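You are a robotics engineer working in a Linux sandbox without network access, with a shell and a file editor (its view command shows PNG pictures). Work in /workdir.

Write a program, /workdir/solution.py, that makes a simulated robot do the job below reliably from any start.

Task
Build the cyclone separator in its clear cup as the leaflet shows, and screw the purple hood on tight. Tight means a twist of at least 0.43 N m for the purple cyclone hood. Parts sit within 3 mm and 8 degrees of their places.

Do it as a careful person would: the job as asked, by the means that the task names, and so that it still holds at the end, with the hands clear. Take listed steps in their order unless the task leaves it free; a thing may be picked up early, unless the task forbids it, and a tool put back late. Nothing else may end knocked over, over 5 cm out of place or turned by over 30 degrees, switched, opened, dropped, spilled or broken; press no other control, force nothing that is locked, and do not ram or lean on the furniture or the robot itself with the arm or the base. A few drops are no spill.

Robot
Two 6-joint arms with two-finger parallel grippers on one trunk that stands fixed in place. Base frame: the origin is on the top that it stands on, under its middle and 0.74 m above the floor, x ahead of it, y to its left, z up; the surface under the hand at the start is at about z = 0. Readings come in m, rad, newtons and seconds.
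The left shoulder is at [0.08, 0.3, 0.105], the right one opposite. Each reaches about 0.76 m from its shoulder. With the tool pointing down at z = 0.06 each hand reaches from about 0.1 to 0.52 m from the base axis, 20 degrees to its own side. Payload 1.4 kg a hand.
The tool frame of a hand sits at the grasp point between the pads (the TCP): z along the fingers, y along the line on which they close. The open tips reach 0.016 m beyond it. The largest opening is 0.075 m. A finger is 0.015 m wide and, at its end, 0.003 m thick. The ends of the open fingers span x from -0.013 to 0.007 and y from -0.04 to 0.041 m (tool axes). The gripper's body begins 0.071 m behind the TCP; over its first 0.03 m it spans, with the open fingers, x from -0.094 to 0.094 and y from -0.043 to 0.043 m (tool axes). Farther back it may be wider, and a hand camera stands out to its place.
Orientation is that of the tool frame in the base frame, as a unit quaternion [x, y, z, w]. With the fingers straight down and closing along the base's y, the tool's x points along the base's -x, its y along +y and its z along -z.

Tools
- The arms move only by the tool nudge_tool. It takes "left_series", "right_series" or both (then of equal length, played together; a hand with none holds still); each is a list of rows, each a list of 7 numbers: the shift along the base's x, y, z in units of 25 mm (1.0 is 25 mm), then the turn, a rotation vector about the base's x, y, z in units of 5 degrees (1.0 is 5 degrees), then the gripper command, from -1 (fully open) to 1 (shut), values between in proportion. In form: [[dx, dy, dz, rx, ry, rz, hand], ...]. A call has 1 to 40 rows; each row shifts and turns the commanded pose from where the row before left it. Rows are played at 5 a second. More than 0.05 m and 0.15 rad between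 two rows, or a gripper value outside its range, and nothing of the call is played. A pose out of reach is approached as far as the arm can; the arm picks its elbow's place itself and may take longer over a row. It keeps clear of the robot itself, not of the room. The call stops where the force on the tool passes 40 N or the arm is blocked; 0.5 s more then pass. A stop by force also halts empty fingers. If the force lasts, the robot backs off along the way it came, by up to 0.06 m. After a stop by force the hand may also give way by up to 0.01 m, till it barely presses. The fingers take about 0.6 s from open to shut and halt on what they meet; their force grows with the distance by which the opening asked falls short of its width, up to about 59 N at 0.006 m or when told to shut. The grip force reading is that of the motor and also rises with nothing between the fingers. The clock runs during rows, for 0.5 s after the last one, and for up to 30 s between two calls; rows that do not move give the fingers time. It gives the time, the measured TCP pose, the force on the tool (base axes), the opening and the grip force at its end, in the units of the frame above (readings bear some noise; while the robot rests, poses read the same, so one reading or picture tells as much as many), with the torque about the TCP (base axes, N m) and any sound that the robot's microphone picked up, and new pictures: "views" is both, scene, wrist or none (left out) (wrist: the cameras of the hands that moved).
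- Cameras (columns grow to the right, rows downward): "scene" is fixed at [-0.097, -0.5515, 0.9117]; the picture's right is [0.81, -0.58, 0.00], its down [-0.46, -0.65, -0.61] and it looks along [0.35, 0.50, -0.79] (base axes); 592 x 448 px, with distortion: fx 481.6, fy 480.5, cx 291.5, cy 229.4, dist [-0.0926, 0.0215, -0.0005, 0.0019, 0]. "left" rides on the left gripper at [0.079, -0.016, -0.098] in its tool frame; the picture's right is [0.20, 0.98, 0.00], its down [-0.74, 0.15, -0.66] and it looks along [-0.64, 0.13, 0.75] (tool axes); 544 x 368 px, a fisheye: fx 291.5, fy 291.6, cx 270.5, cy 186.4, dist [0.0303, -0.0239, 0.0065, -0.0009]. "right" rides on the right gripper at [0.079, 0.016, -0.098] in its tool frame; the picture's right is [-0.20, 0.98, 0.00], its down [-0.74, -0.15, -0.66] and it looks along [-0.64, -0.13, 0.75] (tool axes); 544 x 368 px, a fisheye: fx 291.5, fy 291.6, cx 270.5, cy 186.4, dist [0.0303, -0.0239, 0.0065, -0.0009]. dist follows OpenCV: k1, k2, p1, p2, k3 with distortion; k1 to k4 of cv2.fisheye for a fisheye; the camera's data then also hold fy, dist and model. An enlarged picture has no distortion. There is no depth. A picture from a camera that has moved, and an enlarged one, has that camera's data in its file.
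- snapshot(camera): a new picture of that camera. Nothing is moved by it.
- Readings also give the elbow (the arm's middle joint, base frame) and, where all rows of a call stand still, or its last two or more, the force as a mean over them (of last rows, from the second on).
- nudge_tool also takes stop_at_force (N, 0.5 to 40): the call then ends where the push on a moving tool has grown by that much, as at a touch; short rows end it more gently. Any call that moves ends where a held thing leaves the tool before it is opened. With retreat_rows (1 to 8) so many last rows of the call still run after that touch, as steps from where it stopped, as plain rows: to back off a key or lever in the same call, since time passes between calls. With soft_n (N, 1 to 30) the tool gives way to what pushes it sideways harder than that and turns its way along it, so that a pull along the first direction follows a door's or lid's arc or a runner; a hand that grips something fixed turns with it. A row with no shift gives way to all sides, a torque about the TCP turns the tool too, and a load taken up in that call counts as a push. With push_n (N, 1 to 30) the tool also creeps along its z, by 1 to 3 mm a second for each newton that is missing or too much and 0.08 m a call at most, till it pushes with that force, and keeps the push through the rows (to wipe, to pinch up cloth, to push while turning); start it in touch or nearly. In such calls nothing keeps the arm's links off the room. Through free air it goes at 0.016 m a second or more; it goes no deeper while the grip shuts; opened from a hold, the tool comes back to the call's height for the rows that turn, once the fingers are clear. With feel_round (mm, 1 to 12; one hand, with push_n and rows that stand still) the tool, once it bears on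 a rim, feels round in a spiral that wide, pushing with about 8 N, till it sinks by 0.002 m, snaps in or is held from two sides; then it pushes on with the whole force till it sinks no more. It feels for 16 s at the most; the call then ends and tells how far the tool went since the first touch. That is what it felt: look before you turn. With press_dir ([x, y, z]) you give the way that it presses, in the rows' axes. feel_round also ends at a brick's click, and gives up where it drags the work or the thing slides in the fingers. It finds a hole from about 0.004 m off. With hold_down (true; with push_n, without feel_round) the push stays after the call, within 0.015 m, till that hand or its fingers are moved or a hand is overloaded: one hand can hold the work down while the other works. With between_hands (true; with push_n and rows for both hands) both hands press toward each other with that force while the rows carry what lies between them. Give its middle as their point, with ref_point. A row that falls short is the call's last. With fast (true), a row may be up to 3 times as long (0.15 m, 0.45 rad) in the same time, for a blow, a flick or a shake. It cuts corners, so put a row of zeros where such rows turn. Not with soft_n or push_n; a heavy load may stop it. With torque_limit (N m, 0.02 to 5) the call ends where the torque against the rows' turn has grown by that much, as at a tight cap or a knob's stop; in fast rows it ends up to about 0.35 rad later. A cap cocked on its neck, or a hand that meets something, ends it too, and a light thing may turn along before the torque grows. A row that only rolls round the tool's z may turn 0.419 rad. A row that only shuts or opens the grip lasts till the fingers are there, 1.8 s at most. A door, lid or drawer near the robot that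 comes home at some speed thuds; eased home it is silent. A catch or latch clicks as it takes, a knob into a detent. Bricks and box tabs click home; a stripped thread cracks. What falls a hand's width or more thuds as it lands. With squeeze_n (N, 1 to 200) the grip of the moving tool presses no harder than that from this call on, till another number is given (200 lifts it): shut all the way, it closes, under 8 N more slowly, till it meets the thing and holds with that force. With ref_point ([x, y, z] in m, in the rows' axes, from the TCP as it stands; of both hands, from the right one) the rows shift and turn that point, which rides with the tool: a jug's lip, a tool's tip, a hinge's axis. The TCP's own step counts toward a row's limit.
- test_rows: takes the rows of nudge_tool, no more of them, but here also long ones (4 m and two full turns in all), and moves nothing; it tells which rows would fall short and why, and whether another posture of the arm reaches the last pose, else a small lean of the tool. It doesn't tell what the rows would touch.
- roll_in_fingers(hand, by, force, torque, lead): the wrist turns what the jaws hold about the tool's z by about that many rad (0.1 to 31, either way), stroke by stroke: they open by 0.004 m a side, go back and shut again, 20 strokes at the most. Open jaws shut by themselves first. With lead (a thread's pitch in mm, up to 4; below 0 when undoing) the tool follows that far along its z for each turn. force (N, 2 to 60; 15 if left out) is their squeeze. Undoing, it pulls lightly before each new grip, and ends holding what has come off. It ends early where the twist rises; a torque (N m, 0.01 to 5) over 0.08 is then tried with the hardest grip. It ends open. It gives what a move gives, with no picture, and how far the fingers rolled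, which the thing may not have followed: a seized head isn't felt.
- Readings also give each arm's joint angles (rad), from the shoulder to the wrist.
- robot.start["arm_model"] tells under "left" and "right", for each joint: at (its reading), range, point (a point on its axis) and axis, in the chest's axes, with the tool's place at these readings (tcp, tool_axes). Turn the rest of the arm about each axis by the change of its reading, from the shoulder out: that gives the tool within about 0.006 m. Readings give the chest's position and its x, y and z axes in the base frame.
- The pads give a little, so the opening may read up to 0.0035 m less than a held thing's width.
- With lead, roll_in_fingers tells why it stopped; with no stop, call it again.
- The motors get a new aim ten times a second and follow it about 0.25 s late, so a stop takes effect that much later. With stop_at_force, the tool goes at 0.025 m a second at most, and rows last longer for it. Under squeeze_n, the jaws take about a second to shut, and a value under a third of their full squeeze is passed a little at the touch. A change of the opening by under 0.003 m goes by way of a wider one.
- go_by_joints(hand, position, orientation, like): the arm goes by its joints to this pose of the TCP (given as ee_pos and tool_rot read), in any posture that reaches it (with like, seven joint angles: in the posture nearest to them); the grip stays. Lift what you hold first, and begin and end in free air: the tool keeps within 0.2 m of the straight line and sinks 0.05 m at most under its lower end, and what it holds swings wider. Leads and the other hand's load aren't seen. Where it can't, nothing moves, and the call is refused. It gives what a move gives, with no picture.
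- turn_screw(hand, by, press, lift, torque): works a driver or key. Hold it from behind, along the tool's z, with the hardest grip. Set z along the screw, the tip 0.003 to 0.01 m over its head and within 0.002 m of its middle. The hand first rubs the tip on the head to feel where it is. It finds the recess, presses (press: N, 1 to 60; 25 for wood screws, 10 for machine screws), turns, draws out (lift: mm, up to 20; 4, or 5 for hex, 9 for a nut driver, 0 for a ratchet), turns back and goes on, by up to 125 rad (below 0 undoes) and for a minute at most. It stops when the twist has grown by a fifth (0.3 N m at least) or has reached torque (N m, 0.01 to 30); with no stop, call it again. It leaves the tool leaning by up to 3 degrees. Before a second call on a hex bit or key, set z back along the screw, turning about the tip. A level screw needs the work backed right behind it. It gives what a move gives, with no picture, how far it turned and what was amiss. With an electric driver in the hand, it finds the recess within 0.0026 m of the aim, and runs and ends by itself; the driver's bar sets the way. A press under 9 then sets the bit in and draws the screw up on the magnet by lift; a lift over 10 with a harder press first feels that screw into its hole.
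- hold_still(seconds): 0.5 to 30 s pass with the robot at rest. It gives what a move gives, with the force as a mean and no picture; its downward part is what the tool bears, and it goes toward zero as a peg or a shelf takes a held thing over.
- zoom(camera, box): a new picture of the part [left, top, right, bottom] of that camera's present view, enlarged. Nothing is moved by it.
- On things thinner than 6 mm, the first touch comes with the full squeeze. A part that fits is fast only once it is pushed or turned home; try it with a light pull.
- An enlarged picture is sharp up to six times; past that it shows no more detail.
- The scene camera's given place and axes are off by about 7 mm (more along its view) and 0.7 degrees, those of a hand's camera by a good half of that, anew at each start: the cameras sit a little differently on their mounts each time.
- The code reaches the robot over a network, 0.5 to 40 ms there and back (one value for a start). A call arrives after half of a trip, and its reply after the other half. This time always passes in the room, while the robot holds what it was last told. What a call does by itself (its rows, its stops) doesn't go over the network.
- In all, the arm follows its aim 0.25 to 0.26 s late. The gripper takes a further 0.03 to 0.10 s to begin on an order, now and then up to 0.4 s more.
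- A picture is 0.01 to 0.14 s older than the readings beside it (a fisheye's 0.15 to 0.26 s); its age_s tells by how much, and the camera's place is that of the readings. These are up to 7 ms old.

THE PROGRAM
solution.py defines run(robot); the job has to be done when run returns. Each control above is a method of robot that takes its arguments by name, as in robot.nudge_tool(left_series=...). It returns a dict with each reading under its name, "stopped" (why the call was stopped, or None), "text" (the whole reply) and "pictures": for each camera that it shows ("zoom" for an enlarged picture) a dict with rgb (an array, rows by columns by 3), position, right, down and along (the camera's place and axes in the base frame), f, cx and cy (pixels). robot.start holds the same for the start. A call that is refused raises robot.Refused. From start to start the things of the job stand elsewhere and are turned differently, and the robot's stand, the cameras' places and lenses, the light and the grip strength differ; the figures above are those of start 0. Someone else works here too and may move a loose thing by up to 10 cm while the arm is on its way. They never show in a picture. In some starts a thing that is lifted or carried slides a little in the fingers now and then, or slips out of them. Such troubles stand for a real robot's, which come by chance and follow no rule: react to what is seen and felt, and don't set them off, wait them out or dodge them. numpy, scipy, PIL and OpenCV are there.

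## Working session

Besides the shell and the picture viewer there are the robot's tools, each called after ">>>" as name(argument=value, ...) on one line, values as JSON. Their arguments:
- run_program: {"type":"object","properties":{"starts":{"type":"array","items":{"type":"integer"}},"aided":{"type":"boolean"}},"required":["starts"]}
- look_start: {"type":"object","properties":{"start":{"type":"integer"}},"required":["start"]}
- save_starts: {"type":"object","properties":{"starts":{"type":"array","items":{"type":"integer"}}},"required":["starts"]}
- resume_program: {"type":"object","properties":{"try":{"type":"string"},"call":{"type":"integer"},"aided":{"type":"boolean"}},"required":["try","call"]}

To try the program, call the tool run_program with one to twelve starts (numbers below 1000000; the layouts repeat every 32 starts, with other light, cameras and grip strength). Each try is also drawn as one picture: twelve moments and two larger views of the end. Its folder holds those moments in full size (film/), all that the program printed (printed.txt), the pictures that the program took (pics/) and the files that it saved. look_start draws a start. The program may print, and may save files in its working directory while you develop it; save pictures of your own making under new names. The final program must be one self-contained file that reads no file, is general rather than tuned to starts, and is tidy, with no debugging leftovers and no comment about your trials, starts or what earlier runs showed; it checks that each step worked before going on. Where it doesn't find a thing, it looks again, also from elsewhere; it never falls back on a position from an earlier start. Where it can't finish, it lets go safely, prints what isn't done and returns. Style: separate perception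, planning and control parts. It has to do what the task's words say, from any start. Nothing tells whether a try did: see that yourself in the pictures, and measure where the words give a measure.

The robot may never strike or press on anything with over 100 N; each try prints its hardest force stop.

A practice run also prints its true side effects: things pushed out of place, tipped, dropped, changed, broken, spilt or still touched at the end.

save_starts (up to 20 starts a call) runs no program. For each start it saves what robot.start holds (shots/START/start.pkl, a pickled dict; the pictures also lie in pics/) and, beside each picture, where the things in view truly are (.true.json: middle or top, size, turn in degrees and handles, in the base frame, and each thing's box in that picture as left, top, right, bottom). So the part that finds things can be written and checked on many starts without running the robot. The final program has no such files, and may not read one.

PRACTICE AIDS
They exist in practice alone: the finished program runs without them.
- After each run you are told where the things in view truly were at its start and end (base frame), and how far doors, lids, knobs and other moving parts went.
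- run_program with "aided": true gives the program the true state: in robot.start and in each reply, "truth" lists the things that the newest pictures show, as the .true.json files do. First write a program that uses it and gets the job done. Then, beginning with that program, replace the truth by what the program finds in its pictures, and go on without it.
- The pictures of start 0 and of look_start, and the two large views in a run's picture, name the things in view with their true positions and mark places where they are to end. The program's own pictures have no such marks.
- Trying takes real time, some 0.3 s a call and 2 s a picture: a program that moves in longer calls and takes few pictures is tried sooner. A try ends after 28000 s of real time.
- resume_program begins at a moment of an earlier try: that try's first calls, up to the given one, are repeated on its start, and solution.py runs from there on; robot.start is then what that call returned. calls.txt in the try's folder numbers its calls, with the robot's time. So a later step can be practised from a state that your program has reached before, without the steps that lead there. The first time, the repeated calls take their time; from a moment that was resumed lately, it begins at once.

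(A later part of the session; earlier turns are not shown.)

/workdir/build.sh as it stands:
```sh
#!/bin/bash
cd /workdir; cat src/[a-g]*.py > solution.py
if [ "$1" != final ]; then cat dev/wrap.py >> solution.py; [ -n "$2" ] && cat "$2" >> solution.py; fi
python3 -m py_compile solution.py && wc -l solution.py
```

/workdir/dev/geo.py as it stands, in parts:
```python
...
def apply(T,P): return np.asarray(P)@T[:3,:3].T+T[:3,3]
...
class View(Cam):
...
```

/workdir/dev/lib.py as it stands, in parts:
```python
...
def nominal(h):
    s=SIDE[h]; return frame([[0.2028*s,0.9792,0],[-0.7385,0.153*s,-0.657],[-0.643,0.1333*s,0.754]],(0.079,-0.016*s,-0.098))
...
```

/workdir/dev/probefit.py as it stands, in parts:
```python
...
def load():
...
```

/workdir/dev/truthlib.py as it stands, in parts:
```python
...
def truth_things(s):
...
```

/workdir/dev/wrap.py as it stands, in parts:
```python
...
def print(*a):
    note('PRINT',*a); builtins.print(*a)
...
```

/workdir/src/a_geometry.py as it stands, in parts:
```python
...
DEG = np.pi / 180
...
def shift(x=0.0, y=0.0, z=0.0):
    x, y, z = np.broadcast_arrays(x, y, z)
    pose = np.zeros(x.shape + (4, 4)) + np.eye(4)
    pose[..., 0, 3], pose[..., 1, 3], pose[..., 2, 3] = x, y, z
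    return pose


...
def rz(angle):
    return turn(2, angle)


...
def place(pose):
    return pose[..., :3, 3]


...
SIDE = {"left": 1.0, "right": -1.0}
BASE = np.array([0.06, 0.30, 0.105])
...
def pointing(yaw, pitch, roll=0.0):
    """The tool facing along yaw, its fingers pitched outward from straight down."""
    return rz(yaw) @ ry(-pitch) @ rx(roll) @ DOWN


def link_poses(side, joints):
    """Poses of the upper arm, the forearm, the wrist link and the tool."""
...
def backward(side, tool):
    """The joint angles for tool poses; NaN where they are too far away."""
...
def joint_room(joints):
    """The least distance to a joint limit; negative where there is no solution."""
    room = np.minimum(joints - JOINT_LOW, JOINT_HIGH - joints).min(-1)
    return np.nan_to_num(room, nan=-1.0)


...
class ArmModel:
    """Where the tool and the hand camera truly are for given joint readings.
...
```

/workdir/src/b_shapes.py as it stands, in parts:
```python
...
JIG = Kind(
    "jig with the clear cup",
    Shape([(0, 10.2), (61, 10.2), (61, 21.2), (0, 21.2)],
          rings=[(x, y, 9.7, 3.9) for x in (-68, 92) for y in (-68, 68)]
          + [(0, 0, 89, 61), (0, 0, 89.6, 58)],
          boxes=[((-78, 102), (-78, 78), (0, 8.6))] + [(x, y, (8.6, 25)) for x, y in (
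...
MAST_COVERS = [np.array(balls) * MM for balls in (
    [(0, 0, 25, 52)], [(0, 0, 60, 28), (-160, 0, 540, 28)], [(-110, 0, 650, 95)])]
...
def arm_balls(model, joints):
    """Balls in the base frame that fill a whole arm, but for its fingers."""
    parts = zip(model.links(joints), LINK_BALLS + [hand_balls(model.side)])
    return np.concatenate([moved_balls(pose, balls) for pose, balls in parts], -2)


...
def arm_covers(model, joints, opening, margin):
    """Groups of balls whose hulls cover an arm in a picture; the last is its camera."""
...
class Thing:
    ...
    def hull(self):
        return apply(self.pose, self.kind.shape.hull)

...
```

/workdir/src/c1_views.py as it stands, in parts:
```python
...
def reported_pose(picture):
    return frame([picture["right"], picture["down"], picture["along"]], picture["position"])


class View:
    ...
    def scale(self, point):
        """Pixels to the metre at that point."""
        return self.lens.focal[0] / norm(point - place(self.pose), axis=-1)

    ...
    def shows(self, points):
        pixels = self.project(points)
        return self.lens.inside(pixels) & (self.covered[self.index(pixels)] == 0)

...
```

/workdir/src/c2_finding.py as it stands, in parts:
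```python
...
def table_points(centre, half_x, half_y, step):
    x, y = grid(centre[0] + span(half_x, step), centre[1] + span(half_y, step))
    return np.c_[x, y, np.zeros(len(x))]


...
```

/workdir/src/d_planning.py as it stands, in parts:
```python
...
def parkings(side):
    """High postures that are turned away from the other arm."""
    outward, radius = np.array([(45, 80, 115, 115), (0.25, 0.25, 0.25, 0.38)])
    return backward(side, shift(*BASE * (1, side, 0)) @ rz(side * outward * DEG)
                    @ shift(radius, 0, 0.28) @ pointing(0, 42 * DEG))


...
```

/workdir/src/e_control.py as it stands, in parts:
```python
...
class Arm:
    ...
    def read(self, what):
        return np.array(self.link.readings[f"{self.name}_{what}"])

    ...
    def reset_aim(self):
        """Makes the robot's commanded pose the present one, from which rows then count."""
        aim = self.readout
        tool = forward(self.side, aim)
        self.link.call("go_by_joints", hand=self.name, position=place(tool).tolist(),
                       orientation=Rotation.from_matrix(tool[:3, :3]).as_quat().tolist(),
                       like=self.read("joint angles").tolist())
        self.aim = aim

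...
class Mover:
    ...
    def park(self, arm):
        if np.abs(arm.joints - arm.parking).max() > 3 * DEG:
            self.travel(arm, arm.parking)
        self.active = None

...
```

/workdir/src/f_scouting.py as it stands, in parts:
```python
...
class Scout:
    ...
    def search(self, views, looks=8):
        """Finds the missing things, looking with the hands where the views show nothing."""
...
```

>>> save_starts(starts=[1044,1045,1046,1047,1048,1049,1050,1051,1056,1057,1058,1059,1060,1061,1062,1063,1064,1065,1066,1067])

```text
shots/1044: start.pkl, pics/000_scene.true.json, pics/000_right.true.json, pics/000_left.true.json
shots/1045: start.pkl, pics/000_scene.true.json, pics/000_right.true.json, pics/000_left.true.json
shots/1046: start.pkl, pics/000_scene.true.json, pics/000_right.true.json, pics/000_left.true.json
shots/1047: start.pkl, pics/000_scene.true.json, pics/000_right.true.json, pics/000_left.true.json
shots/1048: start.pkl, pics/000_scene.true.json, pics/000_right.true.json, pics/000_left.true.json
shots/1049: start.pkl, pics/000_scene.true.json, pics/000_right.true.json, pics/000_left.true.json
shots/1050: start.pkl, pics/000_scene.true.json, pics/000_right.true.json, pics/000_left.true.json
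shots/1051: start.pkl, pics/000_scene.true.json, pics/000_right.true.json, pics/000_left.true.json
shots/1056: start.pkl, pics/000_scene.true.json, pics/000_right.true.json, pics/000_left.true.json
shots/1057: start.pkl, pics/000_scene.true.json, pics/000_right.true.json, pics/000_left.true.json
shots/1058: start.pkl, pics/000_scene.true.json, pics/000_right.true.json, pics/000_left.true.json
shots/1059: start.pkl, pics/000_scene.true.json, pics/000_right.true.json, pics/000_left.true.json
shots/1060: start.pkl, pics/000_scene.true.json, pics/000_right.true.json, pics/000_left.true.json
shots/1061: start.pkl, pics/000_scene.true.json, pics/000_right.true.json, pics/000_left.true.json
shots/1062: start.pkl, pics/000_scene.true.json, pics/000_right.true.json, pics/000_left.true.json
shots/1063: start.pkl, pics/000_scene.true.json, pics/000_right.true.json, pics/000_left.true.json
shots/1064: start.pkl, pics/000_scene.true.json, pics/000_right.true.json, pics/000_left.true.json
shots/1065: start.pkl, pics/000_scene.true.json, pics/000_right.true.json, pics/000_left.true.json
shots/1066: start.pkl, pics/000_scene.true.json, pics/000_right.true.json, pics/000_left.true.json
shots/1067: start.pkl, pics/000_scene.true.json, pics/000_right.true.json, pics/000_left.true.json
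```

>>> save_starts(starts=[1068,1069,1070,1071,1072,1073,1074,1075,1076,1077,1078,1079,1080,1081,1082,1083,1088,1089,1090,1091])

```text
shots/1068: start.pkl, pics/000_scene.true.json, pics/000_right.true.json, pics/000_left.true.json
shots/1069: start.pkl, pics/000_scene.true.json, pics/000_right.true.json, pics/000_left.true.json
shots/1070: start.pkl, pics/000_scene.true.json, pics/000_right.true.json, pics/000_left.true.json
shots/1071: start.pkl, pics/000_scene.true.json, pics/000_right.true.json, pics/000_left.true.json
shots/1072: start.pkl, pics/000_scene.true.json, pics/000_right.true.json, pics/000_left.true.json
shots/1073: start.pkl, pics/000_scene.true.json, pics/000_right.true.json, pics/000_left.true.json
shots/1074: start.pkl, pics/000_scene.true.json, pics/000_right.true.json, pics/000_left.true.json
shots/1075: start.pkl, pics/000_scene.true.json, pics/000_right.true.json, pics/000_left.true.json
shots/1076: start.pkl, pics/000_scene.true.json, pics/000_right.true.json, pics/000_left.true.json
shots/1077: start.pkl, pics/000_scene.true.json, pics/000_right.true.json, pics/000_left.true.json
shots/1078: start.pkl, pics/000_scene.true.json, pics/000_right.true.json, pics/000_left.true.json
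shots/1079: start.pkl, pics/000_scene.true.json, pics/000_right.true.json, pics/000_left.true.json
shots/1080: start.pkl, pics/000_scene.true.json, pics/000_right.true.json, pics/000_left.true.json
shots/1081: start.pkl, pics/000_scene.true.json, pics/000_right.true.json, pics/000_left.true.json
shots/1082: start.pkl, pics/000_scene.true.json, pics/000_right.true.json, pics/000_left.true.json
shots/1083: start.pkl, pics/000_scene.true.json, pics/000_right.true.json, pics/000_left.true.json
shots/1088: start.pkl, pics/000_scene.true.json, pics/000_right.true.json, pics/000_left.true.json
shots/1089: start.pkl, pics/000_scene.true.json, pics/000_right.true.json, pics/000_left.true.json
shots/1090: start.pkl, pics/000_scene.true.json, pics/000_right.true.json, pics/000_left.true.json
shots/1091: start.pkl, pics/000_scene.true.json, pics/000_right.true.json, pics/000_left.true.json
```

```bash
cd /workdir && cat dev/truthlib.py dev/plantest.py && df -h /workdir | tail -1
```

```text
KIND={k.name.split()[-1]:k for k in BUILD_ORDER+[STAND]}; KIND['cup']=JIG
def from_truth(ts):
    out=[]
    for t in ts:
        n=t['name'].split()[-1]
        if n not in KIND: continue
        k=KIND[n]; x,y,z=t['centre']; yaw=t['yaw']*DEG
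        if k is JIG: T=shift(x-0.016,y)
        elif k is STAND: T=shift(x,y)@rz(yaw+np.pi/2)
        elif t['tilt']>60: T=shift(x,y,0.0095)@rz(yaw)@ry(77*DEG)@shift(z=-0.027)
        else: T=shift(x,y,t['foot_top_z'][0])@rz(yaw)
        out.append(Thing(k,T,k is JIG))
    return out
def truth_things(s):
    import glob,json
    seen={}
    for f in glob.glob(f'/workdir/shots/{s}/pics/*.true.json'):
        for t in json.load(open(f))['things']: seen[(t['name'],*t['centre'])]=t
    ts=list(seen.values())
    if not any('cup' in t['name'] for t in ts):
        c=[t for t in ts if 'cover' in t['name']][0]; ts.append(dict(name='cup',centre=[c['centre'][0]-0.118,c['centre'][1]-0.555,0],yaw=0))
    return from_truth(ts)
exec(open('/workdir/dev/lib.py').read())
def world(s):
    b=Bench(); b.things=truth_things(s); b.jig=[t for t in b.things if t.kind is JIG][0]
    b.things=[b.jig]+b.but(b.jig)
    if not b.loose(STAND): b.things.append(Thing(STAND,b.jig.pose@shift(-0.01,-0.195)))
    M={h:ArmModel(SIDE[h],nominal(h)) for h in SIDE}; park={h:parkings(SIDE[h])[1] for h in SIDE}
    spaces=lambda:{h:Space(M[h],b.obstacles,arm_balls(M[o],park[o])) for h,o in (('left','right'),('right','left'))}
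    return b,M,park,spaces
def main(s):
    b,M,park,spaces=world(s); out='L%-2d %s'%(s,(place(b.jig.pose)[:2]*1000).round()); t0=time.time()
    for kind in BUILD_ORDER:
        if not b.loose(kind): out+=' %s:missing'%kind.name.split()[-1]; continue
        for _ in range(4):
            P=MovePlanner(spaces()); thing,seat=P.match(b.loose(kind),b.seats(kind)); m=P.first_move(thing,seat,b.stopovers(thing,thing.pose))
            if m.cost==np.inf: out+=' %s:NONE'%kind.name.split()[-1][:4]; break
            if m.cost>3 or kind is CONE: out+=' %s%s%.0f'%('' if kind is CONE else kind.name.split()[-1][:4]+':',m.hand[0],m.cost)+('' if m.spot.final else '>')
            if m.spot.final: break
            thing.pose=m.spot.pose
        thing.pose,thing.fixed=seat.pose,True; b.things=b.but(thing)+[thing]
    h,g=screwing_stroke(spaces(),b.assembly[-1]); print(out,'screw',h,len(g),'%.0fs'%(time.time()-t0),flush=True)
if __name__=='__main__':
    for s in sys.argv[1:]: main(int(s))
/dev/vda        252G  9.5G   72G  12% /
```

```bash
cd /workdir && cat > dev/cams.py <<'E'
exec(open('/workdir/dev/lib.py').read())
import re
def all_cams():
    jig={}
    for d in glob.glob('/workdir/shots/*'):
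        s=int(d.split('/')[-1])
        try: jig[s%32]=[t for t in truth_things(s) if t.kind is JIG][0]
        except Exception: pass
    cams={}
    for f in glob.glob('/workdir/runs/0*_start*/pics/000_scene.json')+glob.glob('/workdir/shots/*/pics/000_scene.json'):
        s=int(re.search(r'(?:start|shots/)(\d+)',f).group(1)); j=json.load(open(f))
        if s%32 in jig: cams[s]=(dict(j,rgb=cv2.imread(f[:-4]+'png')[...,::-1]),jig[s%32])
    return dict(sorted(cams.items()))
E
cat > /tmp/a.py <<'E'
exec(open('/workdir/dev/cams.py').read())
C=all_cams(); print(len(C))
print(json.load(open('/workdir/shots/1024/pics/000_scene.json')).keys())
print({s%32:tuple((place(j.pose)[:2]*1000).round().astype(int).tolist()) for s,(p,j) in C.items()})
M={h:ArmModel(SIDE[h],nominal(h)) for h in SIDE}
home=np.array([0.009,0.44,1.358,1.361,1.56,0.01])
mast=[b for b in MAST_COVERS]
for s,(p,j) in C.items():
    T=reported_pose(p); pts=apply(j.pose,JIG.dabs)
    sh=lambda cov: View(p,T,cov).shows(pts).mean()
    row=[sh(mast),sh(sum([arm_covers(M[h],home,0.075,0.008) for h in SIDE],[]))]
    row+=[min(sh(arm_covers(M[h],parkings(SIDE[h])[i],0.075,0.008)) for h in SIDE) for i in range(4)]
    sc=View(p,T,[]).scale(j.middle)
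    if min(row[0],max(row[2:]))<0.9 or sc<250 or row[1]<0.5: print(s,np.round(p['position'],2),'scale %.0f'%sc,'mast %.2f home %.2f'%tuple(row[:2]),np.round(row[2:],2))
E
python3 /tmp/a.py
```

```text
112
dict_keys(['position', 'right', 'down', 'along', 'f', 'cx', 'cy', 'fy', 'dist', 'model', 'age_s'])
{0: (292, 65), 1: (292, 65), 2: (292, -85), 3: (292, -135), 4: (292, -35), 5: (292, -35), 6: (292, -135), 7: (292, 65), 8: (292, 15), 9: (242, -85), 10: (292, -335), 11: (292, -35), 12: (292, -235), 13: (292, -335), 14: (292, 65), 15: (292, -85), 16: (292, -335), 17: (292, -135), 18: (292, -85), 19: (292, -135), 20: (292, 15), 21: (292, -335), 22: (292, -35), 23: (292, -235), 24: (292, -235), 25: (292, -135), 26: (292, -35), 27: (292, -35)}
1 [-0.53 -1.18  1.21] scale 294 mast 1.00 home 0.75 [0.25 0.06 0.06 0.19]
5 [-0.19  0.57  0.86] scale 419 mast 1.00 home 1.00 [0.12 0.   0.06 0.75]
6 [-0.39 -0.84  1.57] scale 307 mast 1.00 home 0.25 [0.   0.25 0.5  0.69]
8 [-0.2   0.54  0.9 ] scale 409 mast 1.00 home 1.00 [0.31 0.12 0.   0.75]
20 [-0.12  0.6   0.91] scale 461 mast 1.00 home 0.75 [0.   0.25 0.38 0.75]
22 [-0.28  0.92  1.04] scale 373 mast 1.00 home 0.75 [0.38 0.06 0.06 0.44]
25 [-0.13  0.61  0.71] scale 454 mast 1.00 home 1.00 [0.  0.  0.  0.5]
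26 [0.01 0.69 0.85] scale 420 mast 1.00 home 0.25 [0.   0.5  0.75 1.  ]
27 [-0.21  0.74  1.13] scale 389 mast 1.00 home 0.81 [0.5  0.31 0.5  0.88]
137 [-0.34 -0.69  0.65] scale 472 mast 1.00 home 0.50 [0.19 0.19 0.25 0.25]
161 [-0.24 -0.6   0.82] scale 381 mast 1.00 home 1.00 [0.   0.   0.25 0.69]
164 [-0.25 -0.78  1.22] scale 373 mast 1.00 home 0.69 [0.12 0.25 0.5  0.75]
166 [-0.17 -0.81  0.65] scale 420 mast 1.00 home 0.31 [0.81 0.19 0.38 0.31]
172 [-0.96 -1.54  1.6 ] scale 233 mast 1.00 home 0.69 [0.81 0.25 0.25 0.25]
1024 [-0.19 -0.62  0.79] scale 420 mast 1.00 home 1.00 [0.   0.   0.06 0.5 ]
1025 [-0.23 -0.59  0.83] scale 381 mast 1.00 home 1.00 [0.   0.   0.25 0.69]
1030 [-0.21  1.11  1.23] scale 311 mast 1.00 home 0.75 [0.   0.25 0.5  0.75]
1033 [-0.86  1.31  1.49] scale 243 mast 1.00 home 1.00 [0.12 0.38 0.69 0.75]
1039 [-0.39 -1.39  1.04] scale 313 mast 1.00 home 0.25 [0.75 0.   0.62 0.75]
1045 [-0.21  0.25  1.05] scale 412 mast 0.50 home 0.75 [1.   0.81 0.75 1.  ]
1046 [-0.61  1.06  1.3 ] scale 294 mast 1.00 home 0.81 [0.   0.   0.25 0.5 ]
1048 [-0.08 -0.43  1.43] scale 357 mast 1.00 home 0.31 [0.75 0.88 0.88 1.  ]
1049 [-0.23  0.57  0.68] scale 439 mast 1.00 home 1.00 [0.   0.06 0.56 0.75]
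1051 [-0.39  1.06  1.33] scale 305 mast 1.00 home 0.75 [0.   0.   0.12 0.75]
1056 [-0.27 -0.56  0.8 ] scale 440 mast 1.00 home 1.00 [0.   0.   0.31 0.81]
1062 [-0.35 -0.85  1.59] scale 306 mast 1.00 home 0.25 [0.   0.25 0.5  0.75]
1067 [-0.58  0.95  1.37] scale 298 mast 1.00 home 1.00 [0.12 0.   0.25 0.56]
1068 [-0.39 -0.95  0.53] scale 504 mast 1.00 home 0.75 [0.88 0.88 0.62 0.5 ]
1073 [-0.22 -0.89  1.24] scale 369 mast 1.00 home 0.31 [0.   0.   0.75 0.75]
1075 [-0.16  0.55  0.7 ] scale 439 mast 1.00 home 1.00 [0.   0.   0.25 0.75]
1078 [-0.33  1.21  1.33] scale 294 mast 1.00 home 0.31 [0.25 0.   0.5  0.5 ]
1082 [-0.25  1.11  1.43] scale 297 mast 1.00 home 0.62 [0.   0.38 0.5  0.88]
1083 [-0.23  0.87  1.01] scale 392 mast 1.00 home 0.75 [0.12 0.   0.19 0.5 ]
1089 [-0.21 -0.63  0.8 ] scale 377 mast 1.00 home 1.00 [0.   0.   0.12 0.5 ]
1091 [-0.9  -1.52  1.4 ] scale 244 mast 1.00 home 0.25 [0.56 0.19 0.   0.  ]
```

```bash
cd /workdir && cat > dev/parktest.py <<'E'
exec(open('/workdir/dev/cams.py').read())
C=all_cams()
M={h:ArmModel(SIDE[h],nominal(h)) for h in SIDE}
shapes=[(0.25,0.28,42),(0.38,0.28,42),(0.36,0.2,28),(0.45,0.2,45),(0.52,0.2,60),(0.58,0.2,75)]
outs=[10,30,50,70,90,115,140]
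cand=[(o,)+s for o in outs for s in shapes]
def post(side,c): return backward(side,shift(*BASE*(1,side,0))@rz(side*c[0]*DEG)@shift(c[1],0,c[2])@pointing(0,c[3]*DEG))
for s in shapes: q=post(1,(45,)+s); print(s,(q/DEG).round(),joint_room(q).round(2),'elbow z %.2f'%place(link_poses(1,q)[1])[2],'wrist z %.2f'%place(link_poses(1,q)[2])[2],'low %.3f'%(arm_balls(M['left'],q)[7:,2]-arm_balls(M['left'],q)[7:,3]).min())
J=[];R=[];keys=[]
for s,(p,j) in C.items():
    T=reported_pose(p); pts=np.vstack([apply(j.pose,JIG.dabs),j.hull[::7]]); reg=table_points((0.3,place(j.pose)[1]),0.22,0.42,0.02)+(0,0,.02)
    base=View(p,T,[]); reg=reg[base.shows(reg)]
    for h in SIDE:
        vs=[View(p,T,arm_covers(M[h],post(SIDE[h],c),0.075,0.008)) for c in cand]
        J.append([1-v.shows(pts).mean() for v in vs]); R.append([1-v.shows(reg).mean() for v in vs]); keys.append((s,h))
J,R=np.array(J),np.array(R); pickle.dump((cand,keys,J,R),open('/tmp/park.pkl','wb'))
def rep(sel,name):
    cost=(J+2*R)[:,sel]; b=cost.argmin(1); j=J[:,sel][np.arange(len(J)),b]; r=R[:,sel][np.arange(len(J)),b]
    print(name,len(sel),'jig hidden >.1: %d >.3: %d max %.2f | region mean %.3f p90 %.2f max %.2f'%((j>.1).sum(),(j>.3).sum(),j.max(),r.mean(),np.percentile(r,90),r.max()))
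    return b
rep(list(range(len(cand))),'all')
for k in range(len(shapes)): rep([i for i,c in enumerate(cand) if c[1:]==shapes[k]],str(shapes[k]))
for k in range(1,len(shapes)): rep([i for i,c in enumerate(cand) if c[1:] in (shapes[0],shapes[k])],'0+'+str(shapes[k]))
sel=[]
for _ in range(8):
    best=min(range(len(cand)),key=lambda i:((J+2*R)[:,sel+[i]].min(1)**2).sum()); sel.append(best); rep(sel,str(cand[best]))
E
python3 dev/parktest.py
```

```text
(0.25, 0.28, 42) [-45. -24.  93.  68.  90.   0.] 0.34 elbow z 0.35 wrist z 0.49 low 0.273
(0.38, 0.28, 42) [-45.   2.  74.  62.  90.   0.] 0.45 elbow z 0.37 wrist z 0.49 low 0.272
(0.36, 0.2, 28) [-45.   5.  84.  63.  90.  -0.] 0.43 elbow z 0.37 wrist z 0.43 low 0.225
(0.45, 0.2, 45) [-45.   9.  87.  39.  90.   0.] 0.85 elbow z 0.37 wrist z 0.40 low 0.184
(0.52, 0.2, 60) [-45.  13.  91.  15.  90.  -0.] 1.27 elbow z 0.36 wrist z 0.36 low 0.147
(0.58, 0.2, 75) [-45.  20.  94. -10.  90.   0.] 1.37 elbow z 0.35 wrist z 0.30 low 0.111
all 42 jig hidden >.1: 3 >.3: 1 max 0.31 | region mean 0.050 p90 0.10 max 0.24
(0.25, 0.28, 42) 7 jig hidden >.1: 43 >.3: 37 max 1.00 | region mean 0.127 p90 0.31 max 0.52
(0.38, 0.28, 42) 7 jig hidden >.1: 18 >.3: 12 max 0.73 | region mean 0.085 p90 0.21 max 0.35
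(0.36, 0.2, 28) 7 jig hidden >.1: 12 >.3: 9 max 0.62 | region mean 0.078 p90 0.19 max 0.33
(0.45, 0.2, 45) 7 jig hidden >.1: 9 >.3: 4 max 0.54 | region mean 0.071 p90 0.16 max 0.30
(0.52, 0.2, 60) 7 jig hidden >.1: 4 >.3: 2 max 0.40 | region mean 0.062 p90 0.13 max 0.28
(0.58, 0.2, 75) 7 jig hidden >.1: 4 >.3: 1 max 0.31 | region mean 0.051 p90 0.10 max 0.26
0+(0.38, 0.28, 42) 14 jig hidden >.1: 18 >.3: 12 max 0.73 | region mean 0.084 p90 0.21 max 0.35
0+(0.36, 0.2, 28) 14 jig hidden >.1: 12 >.3: 9 max 0.62 | region mean 0.078 p90 0.19 max 0.33
0+(0.45, 0.2, 45) 14 jig hidden >.1: 9 >.3: 4 max 0.54 | region mean 0.070 p90 0.16 max 0.30
0+(0.52, 0.2, 60) 14 jig hidden >.1: 4 >.3: 2 max 0.40 | region mean 0.062 p90 0.13 max 0.28
0+(0.58, 0.2, 75) 14 jig hidden >.1: 3 >.3: 1 max 0.31 | region mean 0.050 p90 0.10 max 0.24
(140, 0.58, 0.2, 75) 1 jig hidden >.1: 3 >.3: 2 max 1.00 | region mean 0.051 p90 0.10 max 0.35
(50, 0.58, 0.2, 75) 2 jig hidden >.1: 3 >.3: 1 max 0.31 | region mean 0.051 p90 0.10 max 0.31
(70, 0.25, 0.28, 42) 3 jig hidden >.1: 3 >.3: 1 max 0.31 | region mean 0.050 p90 0.10 max 0.24
(115, 0.58, 0.2, 75) 4 jig hidden >.1: 3 >.3: 1 max 0.31 | region mean 0.050 p90 0.10 max 0.24
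(10, 0.25, 0.28, 42) 5 jig hidden >.1: 3 >.3: 1 max 0.31 | region mean 0.050 p90 0.10 max 0.24
(10, 0.25, 0.28, 42) 6 jig hidden >.1: 3 >.3: 1 max 0.31 | region mean 0.050 p90 0.10 max 0.24
(10, 0.25, 0.28, 42) 7 jig hidden >.1: 3 >.3: 1 max 0.31 | region mean 0.050 p90 0.10 max 0.24
(10, 0.25, 0.28, 42) 8 jig hidden >.1: 3 >.3: 1 max 0.31 | region mean 0.050 p90 0.10 max 0.24
```

```bash
cd /workdir && python3 - <<'E'
import cv2,numpy as np
fs=['runs/032_start172/pics/000_scene.png']+[f'shots/{s}/pics/000_scene.png' for s in (1091,1033,1046,1078,1039)]
ims=[cv2.imread(f) for f in fs]
cv2.imwrite('/tmp/m.png',np.vstack([np.hstack(ims[:3]),np.hstack(ims[3:])]))
E
```

```text
(no output)
```

View /tmp/m.png

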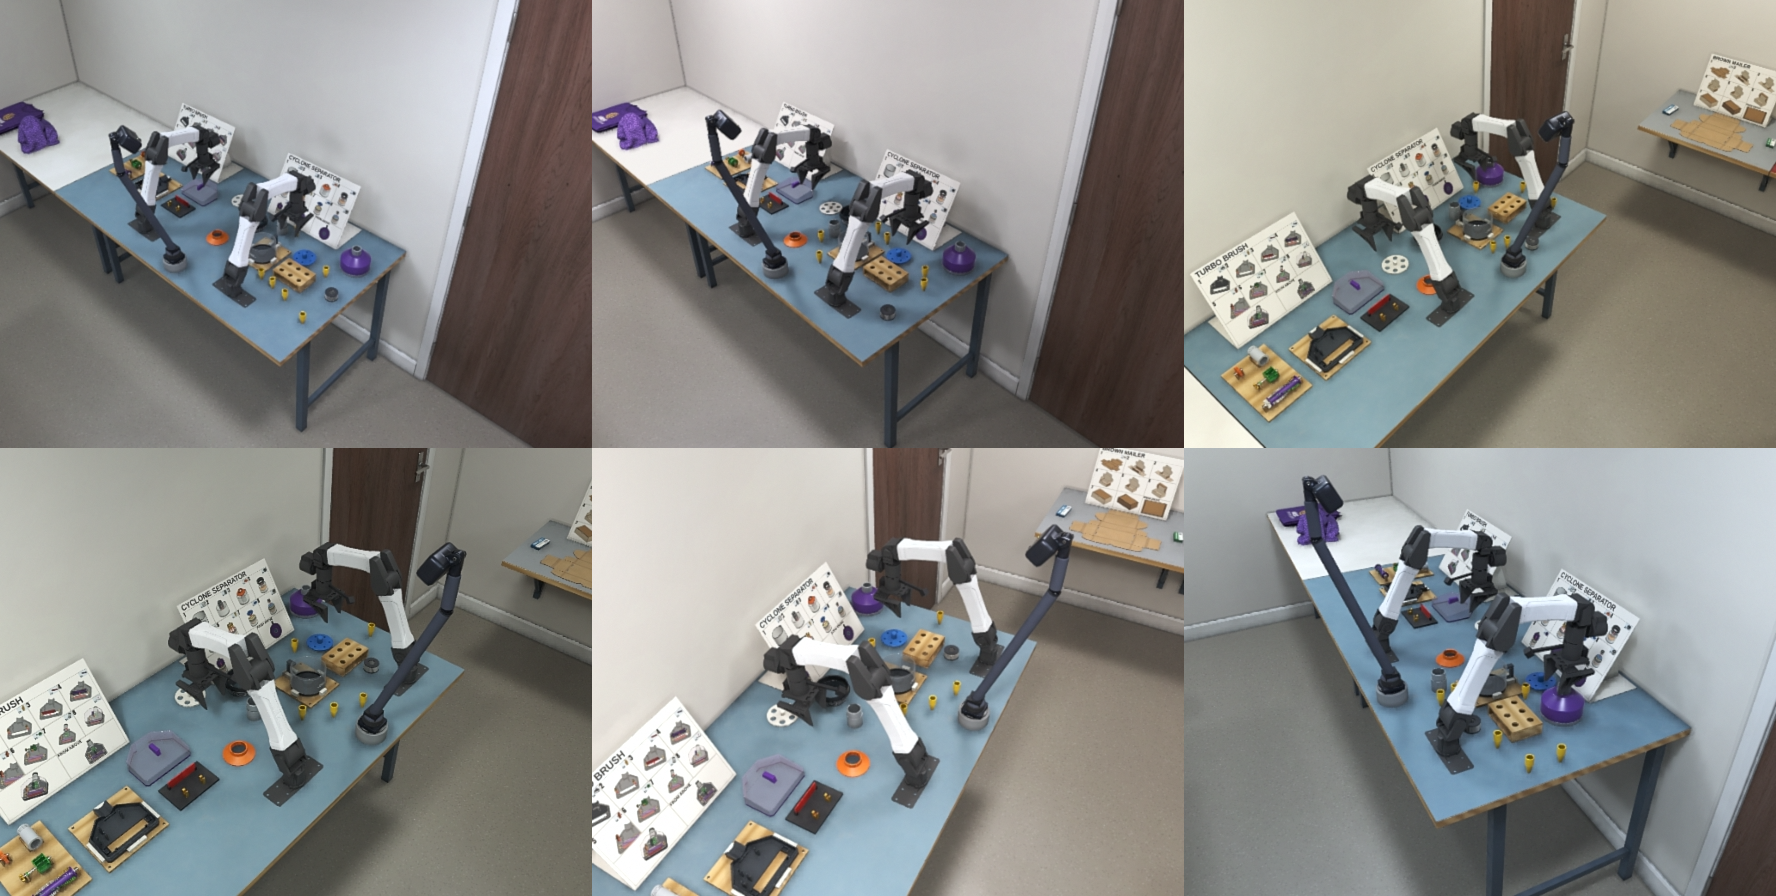

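```bash
cd /workdir && for s in 16 19 20 22 23 24; do echo "== $s"; cat runs/033_start$s/printed.txt; done; ./build.sh dev
```

```text
== 16
The grey dust tube: it is no longer where it was seen.
The grey dust tube: it is no longer where it was seen.
The blue vortex disc: it is no longer where it was seen.
== 19
The grey dust tube: the right arm fell short.
The yellow cyclone cone: it has been moved.
The yellow cyclone cone: it is no longer where it was seen.
== 20
The purple cyclone hood: it is not seen to sit right.
== 22
The orange dust skirt: it is no longer where it was seen.
The yellow cyclone cone: it is no longer where it was seen.
The yellow cyclone cone: it has been moved.
The yellow cyclone cone: it is no longer where it was seen.
The yellow cyclone cone: it is no longer where it was seen.
The yellow cyclone cone: it has been moved.
The blue vortex disc: it has been moved.
== 23
The mesh shroud: it is no longer where it was seen.
The blue vortex disc: it is no longer where it was seen.
== 24
The yellow cyclone cone: it is not seen to sit right.
The yellow cyclone cone: it is not seen to sit right.
2617 solution.py
```

>>> run_program(starts=[16,19,20,22,23,24], aided=true)

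```text
start 16: the program ran to its end; ended at 682 s after 649 calls; force stops 0; side effects: none; picture: runs/037_start16/film.png
truly, at the start (base frame, m): grey dust tube middle [0.454, -0.356, 0.034], turned 40.0 degrees; orange dust skirt middle [0.141, -0.015, 0.014], turned 61.0 degrees; mesh shroud middle [0.389, -0.171, 0.025], turned 90.0 degrees; white cone deck middle [0.49, -0.022, 0.01], turned -176.0 degrees; yellow cyclone cone middle [0.324, -0.429, 0.027], turned -76.0 degrees; yellow cyclone cone middle [0.113, -0.408, 0.027], turned -45.0 degrees; yellow cyclone cone middle [0.175, -0.154, 0.027], turned -71.0 degrees; yellow cyclone cone middle [0.127, -0.556, 0.027], turned -115.0 degrees; yellow cyclone cone middle [0.139, -0.332, 0.027], turned -151.0 degrees; yellow cyclone cone middle [0.122, -0.462, 0.027], turned 100.0 degrees; blue vortex disc middle [0.425, -0.486, 0.018], turned -176.0 degrees; small pleated cartridge middle [0.121, -0.63, 0.015], turned -83.0 degrees; purple cyclone hood middle [0.528, -0.655, 0.053], turned 137.0 degrees; clear turbo brush cover middle [0.426, 0.22, 0.029], turned -90.0 degrees; red comb middle [0.302, 0.22, 0.024], turned -90.0 degrees; comb board middle [0.272, 0.22, 0.011], turned -90.0 degrees
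truly, at the end (base frame, m): grey dust tube middle [0.293, -0.335, 0.048], turned 17.0 degrees; orange dust skirt middle [0.293, -0.336, 0.059], turned -40.0 degrees; mesh shroud middle [0.293, -0.335, 0.084], turned 54.0 degrees; white cone deck middle [0.293, -0.335, 0.102], turned 149.0 degrees; yellow cyclone cone middle [0.324, -0.317, 0.095], turned 51.0 degrees; yellow cyclone cone middle [0.324, -0.352, 0.095], turned -49.0 degrees; yellow cyclone cone middle [0.294, -0.299, 0.095], turned -39.0 degrees; yellow cyclone cone middle [0.264, -0.316, 0.095], turned -78.0 degrees; yellow cyclone cone middle [0.293, -0.369, 0.095], turned 16.0 degrees; yellow cyclone cone middle [0.263, -0.352, 0.095], turned -144.0 degrees; blue vortex disc middle [0.294, -0.334, 0.131], turned 149.0 degrees; small pleated cartridge middle [0.294, -0.334, 0.141], turned 52.0 degrees; purple cyclone hood middle [0.292, -0.335, 0.132], turned 77.0 degrees; turbo brush shell middle [0.308, 0.445, 0.026], turned -90.0 degrees; small brush roll middle [0.262, 0.67, 0.034], turned -90.0 degrees; green turbine middle [0.343, 0.671, 0.034], turned -90.0 degrees
The grey dust tube: it is no longer where it was seen.
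The blue vortex disc: it is no longer where it was seen.
The small pleated cartridge: it is not seen to sit right.
The small pleated cartridge: it is not seen to sit right.
end; to do: 0 tight True real 1123

start 19: the program ran to its end; ended at 693 s after 651 calls; force stops 0; side effects: none; picture: runs/037_start19/film.png
truly, at the start (base frame, m): grey dust tube middle [0.137, 0.005, 0.034], turned -19.0 degrees; orange dust skirt middle [0.172, 0.168, 0.014], turned -50.0 degrees; mesh shroud middle [0.345, 0.043, 0.025], turned 54.0 degrees; white cone deck middle [0.487, 0.215, 0.01], turned 87.0 degrees; yellow cyclone cone middle [0.323, -0.239, 0.027], turned 57.0 degrees; yellow cyclone cone middle [0.52, -0.424, 0.027], turned -15.0 degrees; yellow cyclone cone middle [0.145, -0.141, 0.027], turned 79.0 degrees; yellow cyclone cone middle [0.197, -0.209, 0.027], turned 40.0 degrees; yellow cyclone cone middle [0.348, -0.53, 0.027], turned 40.0 degrees; yellow cyclone cone middle [0.536, -0.504, 0.027], turned -165.0 degrees; blue vortex disc middle [0.419, -0.286, 0.018], turned 10.0 degrees; small pleated cartridge middle [0.247, -0.467, 0.015], turned 138.0 degrees; purple cyclone hood middle [0.414, -0.426, 0.053], turned 89.0 degrees; clear turbo brush cover middle [0.426, 0.42, 0.029], turned -90.0 degrees; red comb middle [0.302, 0.42, 0.024], turned -90.0 degrees; bearing block middle [0.247, 0.388, 0.022], turned -90.0 degrees
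truly, at the end (base frame, m): grey dust tube middle [0.293, -0.134, 0.048], turned -55.0 degrees; orange dust skirt middle [0.293, -0.134, 0.059], turned -93.0 degrees; mesh shroud middle [0.293, -0.134, 0.084], turned 37.0 degrees; white cone deck middle [0.293, -0.134, 0.102], turned 32.0 degrees; yellow cyclone cone middle [0.294, -0.169, 0.095], turned -8.0 degrees; yellow cyclone cone middle [0.323, -0.116, 0.095], turned 48.0 degrees; yellow cyclone cone middle [0.323, -0.151, 0.095], turned 97.0 degrees; yellow cyclone cone middle [0.262, -0.118, 0.095], turned 58.0 degrees; yellow cyclone cone middle [0.292, -0.1, 0.095], turned 172.0 degrees; yellow cyclone cone middle [0.263, -0.153, 0.095], turned -152.0 degrees; blue vortex disc middle [0.293, -0.135, 0.131], turned 32.0 degrees; small pleated cartridge middle [0.293, -0.135, 0.141], turned -156.0 degrees; purple cyclone hood middle [0.292, -0.135, 0.132], turned 48.0 degrees; cone stand middle [0.282, -0.33, 0.02], turned -90.0 degrees; clear cyclone cup middle [0.308, -0.135, 0.049], turned -91.0 degrees
The yellow cyclone cone: it is no longer where it was seen.
The yellow cyclone cone: it is no longer where it was seen.
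The small pleated cartridge: it has been moved.
The small pleated cartridge: it has been moved.
The purple cyclone hood: it is no longer where it was seen.
end; to do: 0 tight True real 1082

start 20: the program ran to its end; ended at 592 s after 526 calls; force stops 0; side effects: none; picture: runs/037_start20/film.png
truly, at the start (base frame, m): grey dust tube middle [0.156, 0.053, 0.034], turned 137.0 degrees; orange dust skirt middle [0.241, 0.169, 0.014], turned -106.0 degrees; mesh shroud middle [0.435, 0.211, 0.025], turned -88.0 degrees; white cone deck middle [0.521, 0.358, 0.01], turned -107.0 degrees; yellow cyclone cone middle [0.354, 0.108, 0.027], turned -83.0 degrees; yellow cyclone cone middle [0.381, -0.353, 0.027], turned 131.0 degrees; yellow cyclone cone middle [0.396, -0.08, 0.027], turned 124.0 degrees; yellow cyclone cone middle [0.494, -0.131, 0.027], turned 161.0 degrees; yellow cyclone cone middle [0.162, -0.028, 0.027], turned -130.0 degrees; yellow cyclone cone middle [0.379, -0.216, 0.027], turned -28.0 degrees; blue vortex disc middle [0.46, 0.024, 0.018], turned 13.0 degrees; small pleated cartridge middle [0.08, -0.121, 0.015], turned 63.0 degrees; purple cyclone hood middle [0.624, -0.335, 0.053], turned -91.0 degrees; cone stand middle [0.282, -0.18, 0.02], turned -90.0 degrees; clear turbo brush cover middle [0.426, 0.57, 0.029], turned -90.0 degrees; bearing block middle [0.247, 0.538, 0.022], turned -90.0 degrees
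truly, at the end (base frame, m): orange dust skirt middle [0.292, 0.015, 0.059], turned -122.0 degrees; small pleated cartridge middle [0.293, 0.013, 0.141], turned 112.0 degrees; purple cyclone hood middle [0.292, 0.015, 0.132], turned -123.0 degrees; cone stand middle [0.282, -0.18, 0.02], turned -90.0 degrees
The yellow cyclone cone: it is not seen to sit right.
end; to do: 0 tight True real 989

start 22: the program ran to its end; ended at 689 s after 641 calls; force stops 0; side effects: none; picture: runs/037_start22/film.png
truly, at the start (base frame, m): grey dust tube middle [0.331, 0.188, 0.034], turned 82.0 degrees; orange dust skirt middle [0.253, 0.336, 0.014], turned -120.0 degrees; mesh shroud middle [0.459, 0.118, 0.025], turned -85.0 degrees; white cone deck middle [0.559, 0.268, 0.01], turned -177.0 degrees; yellow cyclone cone middle [0.299, -0.414, 0.027], turned 73.0 degrees; yellow cyclone cone middle [0.093, -0.08, 0.027], turned -133.0 degrees; yellow cyclone cone middle [0.475, -0.017, 0.027], turned -176.0 degrees; yellow cyclone cone middle [0.204, 0.096, 0.027], turned -10.0 degrees; yellow cyclone cone middle [0.453, -0.149, 0.027], turned -128.0 degrees; yellow cyclone cone middle [0.136, 0.02, 0.027], turned -1.0 degrees; blue vortex disc middle [0.412, -0.245, 0.018], turned 99.0 degrees; small pleated cartridge middle [0.185, -0.259, 0.015], turned 82.0 degrees; purple cyclone hood middle [0.603, -0.386, 0.053], turned -43.0 degrees; cone stand middle [0.282, -0.23, 0.02], turned -90.0 degrees; clear turbo brush cover middle [0.426, 0.52, 0.029], turned -90.0 degrees; red comb middle [0.302, 0.52, 0.024], turned -90.0 degrees
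truly, at the end (base frame, m): grey dust tube middle [0.293, -0.035, 0.048], turned 42.0 degrees; orange dust skirt middle [0.292, -0.035, 0.059], turned 116.0 degrees; mesh shroud middle [0.293, -0.034, 0.084], turned -122.0 degrees; white cone deck middle [0.293, -0.034, 0.102], turned 149.0 degrees; yellow cyclone cone middle [0.324, -0.017, 0.095], turned 147.0 degrees; yellow cyclone cone middle [0.294, 0.001, 0.095], turned -140.0 degrees; yellow cyclone cone middle [0.263, -0.051, 0.095], turned -147.0 degrees; yellow cyclone cone middle [0.263, -0.016, 0.095], turned 16.0 degrees; yellow cyclone cone middle [0.293, -0.069, 0.095], turned -79.0 degrees; yellow cyclone cone middle [0.323, -0.052, 0.095], turned 55.0 degrees; blue vortex disc middle [0.293, -0.035, 0.131], turned 89.0 degrees; small pleated cartridge middle [0.293, -0.034, 0.141], turned 144.0 degrees; purple cyclone hood middle [0.292, -0.035, 0.132], turned -62.0 degrees; bearing block middle [0.247, 0.488, 0.022], turned -90.0 degrees; red comb middle [0.302, 0.52, 0.024], turned -90.0 degrees; bearing block middle [0.247, 0.552, 0.022], turned -90.0 degrees
The orange dust skirt: it has been moved.
The orange dust skirt: it is no longer where it was seen.
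The yellow cyclone cone: it is no longer where it was seen.
The yellow cyclone cone: it has been moved.
The yellow cyclone cone: it has been moved.
The yellow cyclone cone: it has been moved.
The yellow cyclone cone: it is no longer where it was seen.
The blue vortex disc: it has been moved.
end; to do: 0 tight True real 972

start 23: the program ran to its end; ended at 657 s after 648 calls; force stops 0; side effects: none; picture: runs/037_start23/film.png
truly, at the start (base frame, m): grey dust tube middle [0.23, -0.11, 0.034], turned -164.0 degrees; orange dust skirt middle [0.204, 0.022, 0.014], turned -141.0 degrees; mesh shroud middle [0.404, 0.001, 0.025], turned -89.0 degrees; white cone deck middle [0.574, 0.092, 0.01], turned 143.0 degrees; yellow cyclone cone middle [0.082, -0.472, 0.027], turned -163.0 degrees; yellow cyclone cone middle [0.354, -0.108, 0.027], turned 152.0 degrees; yellow cyclone cone middle [0.321, -0.563, 0.01], turned -140.0 degrees; yellow cyclone cone middle [0.142, -0.331, 0.027], turned 115.0 degrees; yellow cyclone cone middle [0.403, -0.639, 0.027], turned -65.0 degrees; yellow cyclone cone middle [0.118, -0.578, 0.027], turned 83.0 degrees; blue vortex disc middle [0.426, -0.433, 0.018], turned -90.0 degrees; small pleated cartridge middle [0.292, -0.621, 0.015], turned -167.0 degrees; purple cyclone hood middle [0.539, -0.596, 0.053], turned -165.0 degrees; clear turbo brush cover middle [0.426, 0.32, 0.029], turned -90.0 degrees; red comb middle [0.302, 0.32, 0.024], turned -90.0 degrees; comb board middle [0.272, 0.32, 0.011], turned -90.0 degrees
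truly, at the end (base frame, m): orange dust skirt middle [0.292, -0.234, 0.059], turned 177.0 degrees; white cone deck middle [0.293, -0.234, 0.102], turned 89.0 degrees; purple cyclone hood middle [0.292, -0.235, 0.132], turned 159.0 degrees; cone stand middle [0.297, -0.455, 0.02], turned -85.0 degrees; clear cyclone cup middle [0.308, -0.235, 0.049], turned -91.0 degrees
The blue vortex disc: it is no longer where it was seen.
end; to do: 0 tight True real 1041

start 24: the program ran to its end; ended at 576 s after 561 calls; force stops 0; side effects: none; picture: runs/037_start24/film.png
truly, at the start (base frame, m): grey dust tube middle [0.129, -0.11, 0.034], turned -115.0 degrees; orange dust skirt middle [0.162, 0.056, 0.014], turned 50.0 degrees; mesh shroud middle [0.371, -0.077, 0.025], turned -94.0 degrees; white cone deck middle [0.516, 0.076, 0.01], turned 36.0 degrees; yellow cyclone cone middle [0.361, -0.362, 0.027], turned -177.0 degrees; yellow cyclone cone middle [0.16, -0.221, 0.027], turned 117.0 degrees; yellow cyclone cone middle [0.268, -0.552, 0.027], turned -19.0 degrees; yellow cyclone cone middle [0.457, -0.188, 0.027], turned -32.0 degrees; yellow cyclone cone middle [0.185, -0.494, 0.027], turned -23.0 degrees; blue vortex disc middle [0.455, -0.344, 0.018], turned 178.0 degrees; small pleated cartridge middle [0.234, -0.623, 0.015], turned 9.0 degrees; purple cyclone hood middle [0.428, -0.504, 0.053], turned 14.0 degrees; clear turbo brush cover middle [0.426, 0.32, 0.029], turned -90.0 degrees; red comb middle [0.302, 0.32, 0.024], turned -90.0 degrees; clear cyclone cup middle [0.308, -0.235, 0.049], turned -90.0 degrees; comb board middle [0.272, 0.32, 0.011], turned -90.0 degrees
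truly, at the end (base frame, m): grey dust tube middle [0.293, -0.234, 0.048], turned -148.0 degrees; orange dust skirt middle [0.293, -0.234, 0.059], turned -29.0 degrees; mesh shroud middle [0.293, -0.235, 0.084], turned -121.0 degrees; white cone deck middle [0.294, -0.235, 0.102], turned 30.0 degrees; yellow cyclone cone middle [0.264, -0.217, 0.095], turned 161.0 degrees; yellow cyclone cone middle [0.324, -0.218, 0.095], turned 147.0 degrees; yellow cyclone cone middle [0.264, -0.252, 0.095], turned 58.0 degrees; yellow cyclone cone middle [0.294, -0.2, 0.095], turned 12.0 degrees; yellow cyclone cone middle [0.293, -0.269, 0.095], turned -45.0 degrees; yellow cyclone cone middle [0.324, -0.253, 0.095], turned -8.0 degrees; blue vortex disc middle [0.294, -0.234, 0.131], turned 149.0 degrees; small pleated cartridge middle [0.295, -0.235, 0.141], turned 96.0 degrees; purple cyclone hood middle [0.292, -0.235, 0.132], turned -26.0 degrees; cone stand middle [0.282, -0.43, 0.02], turned -90.0 degrees; clear cyclone cup middle [0.308, -0.235, 0.049], turned -91.0 degrees
The yellow cyclone cone: it is no longer where it was seen.
end; to do: 0 tight True real 1047
```

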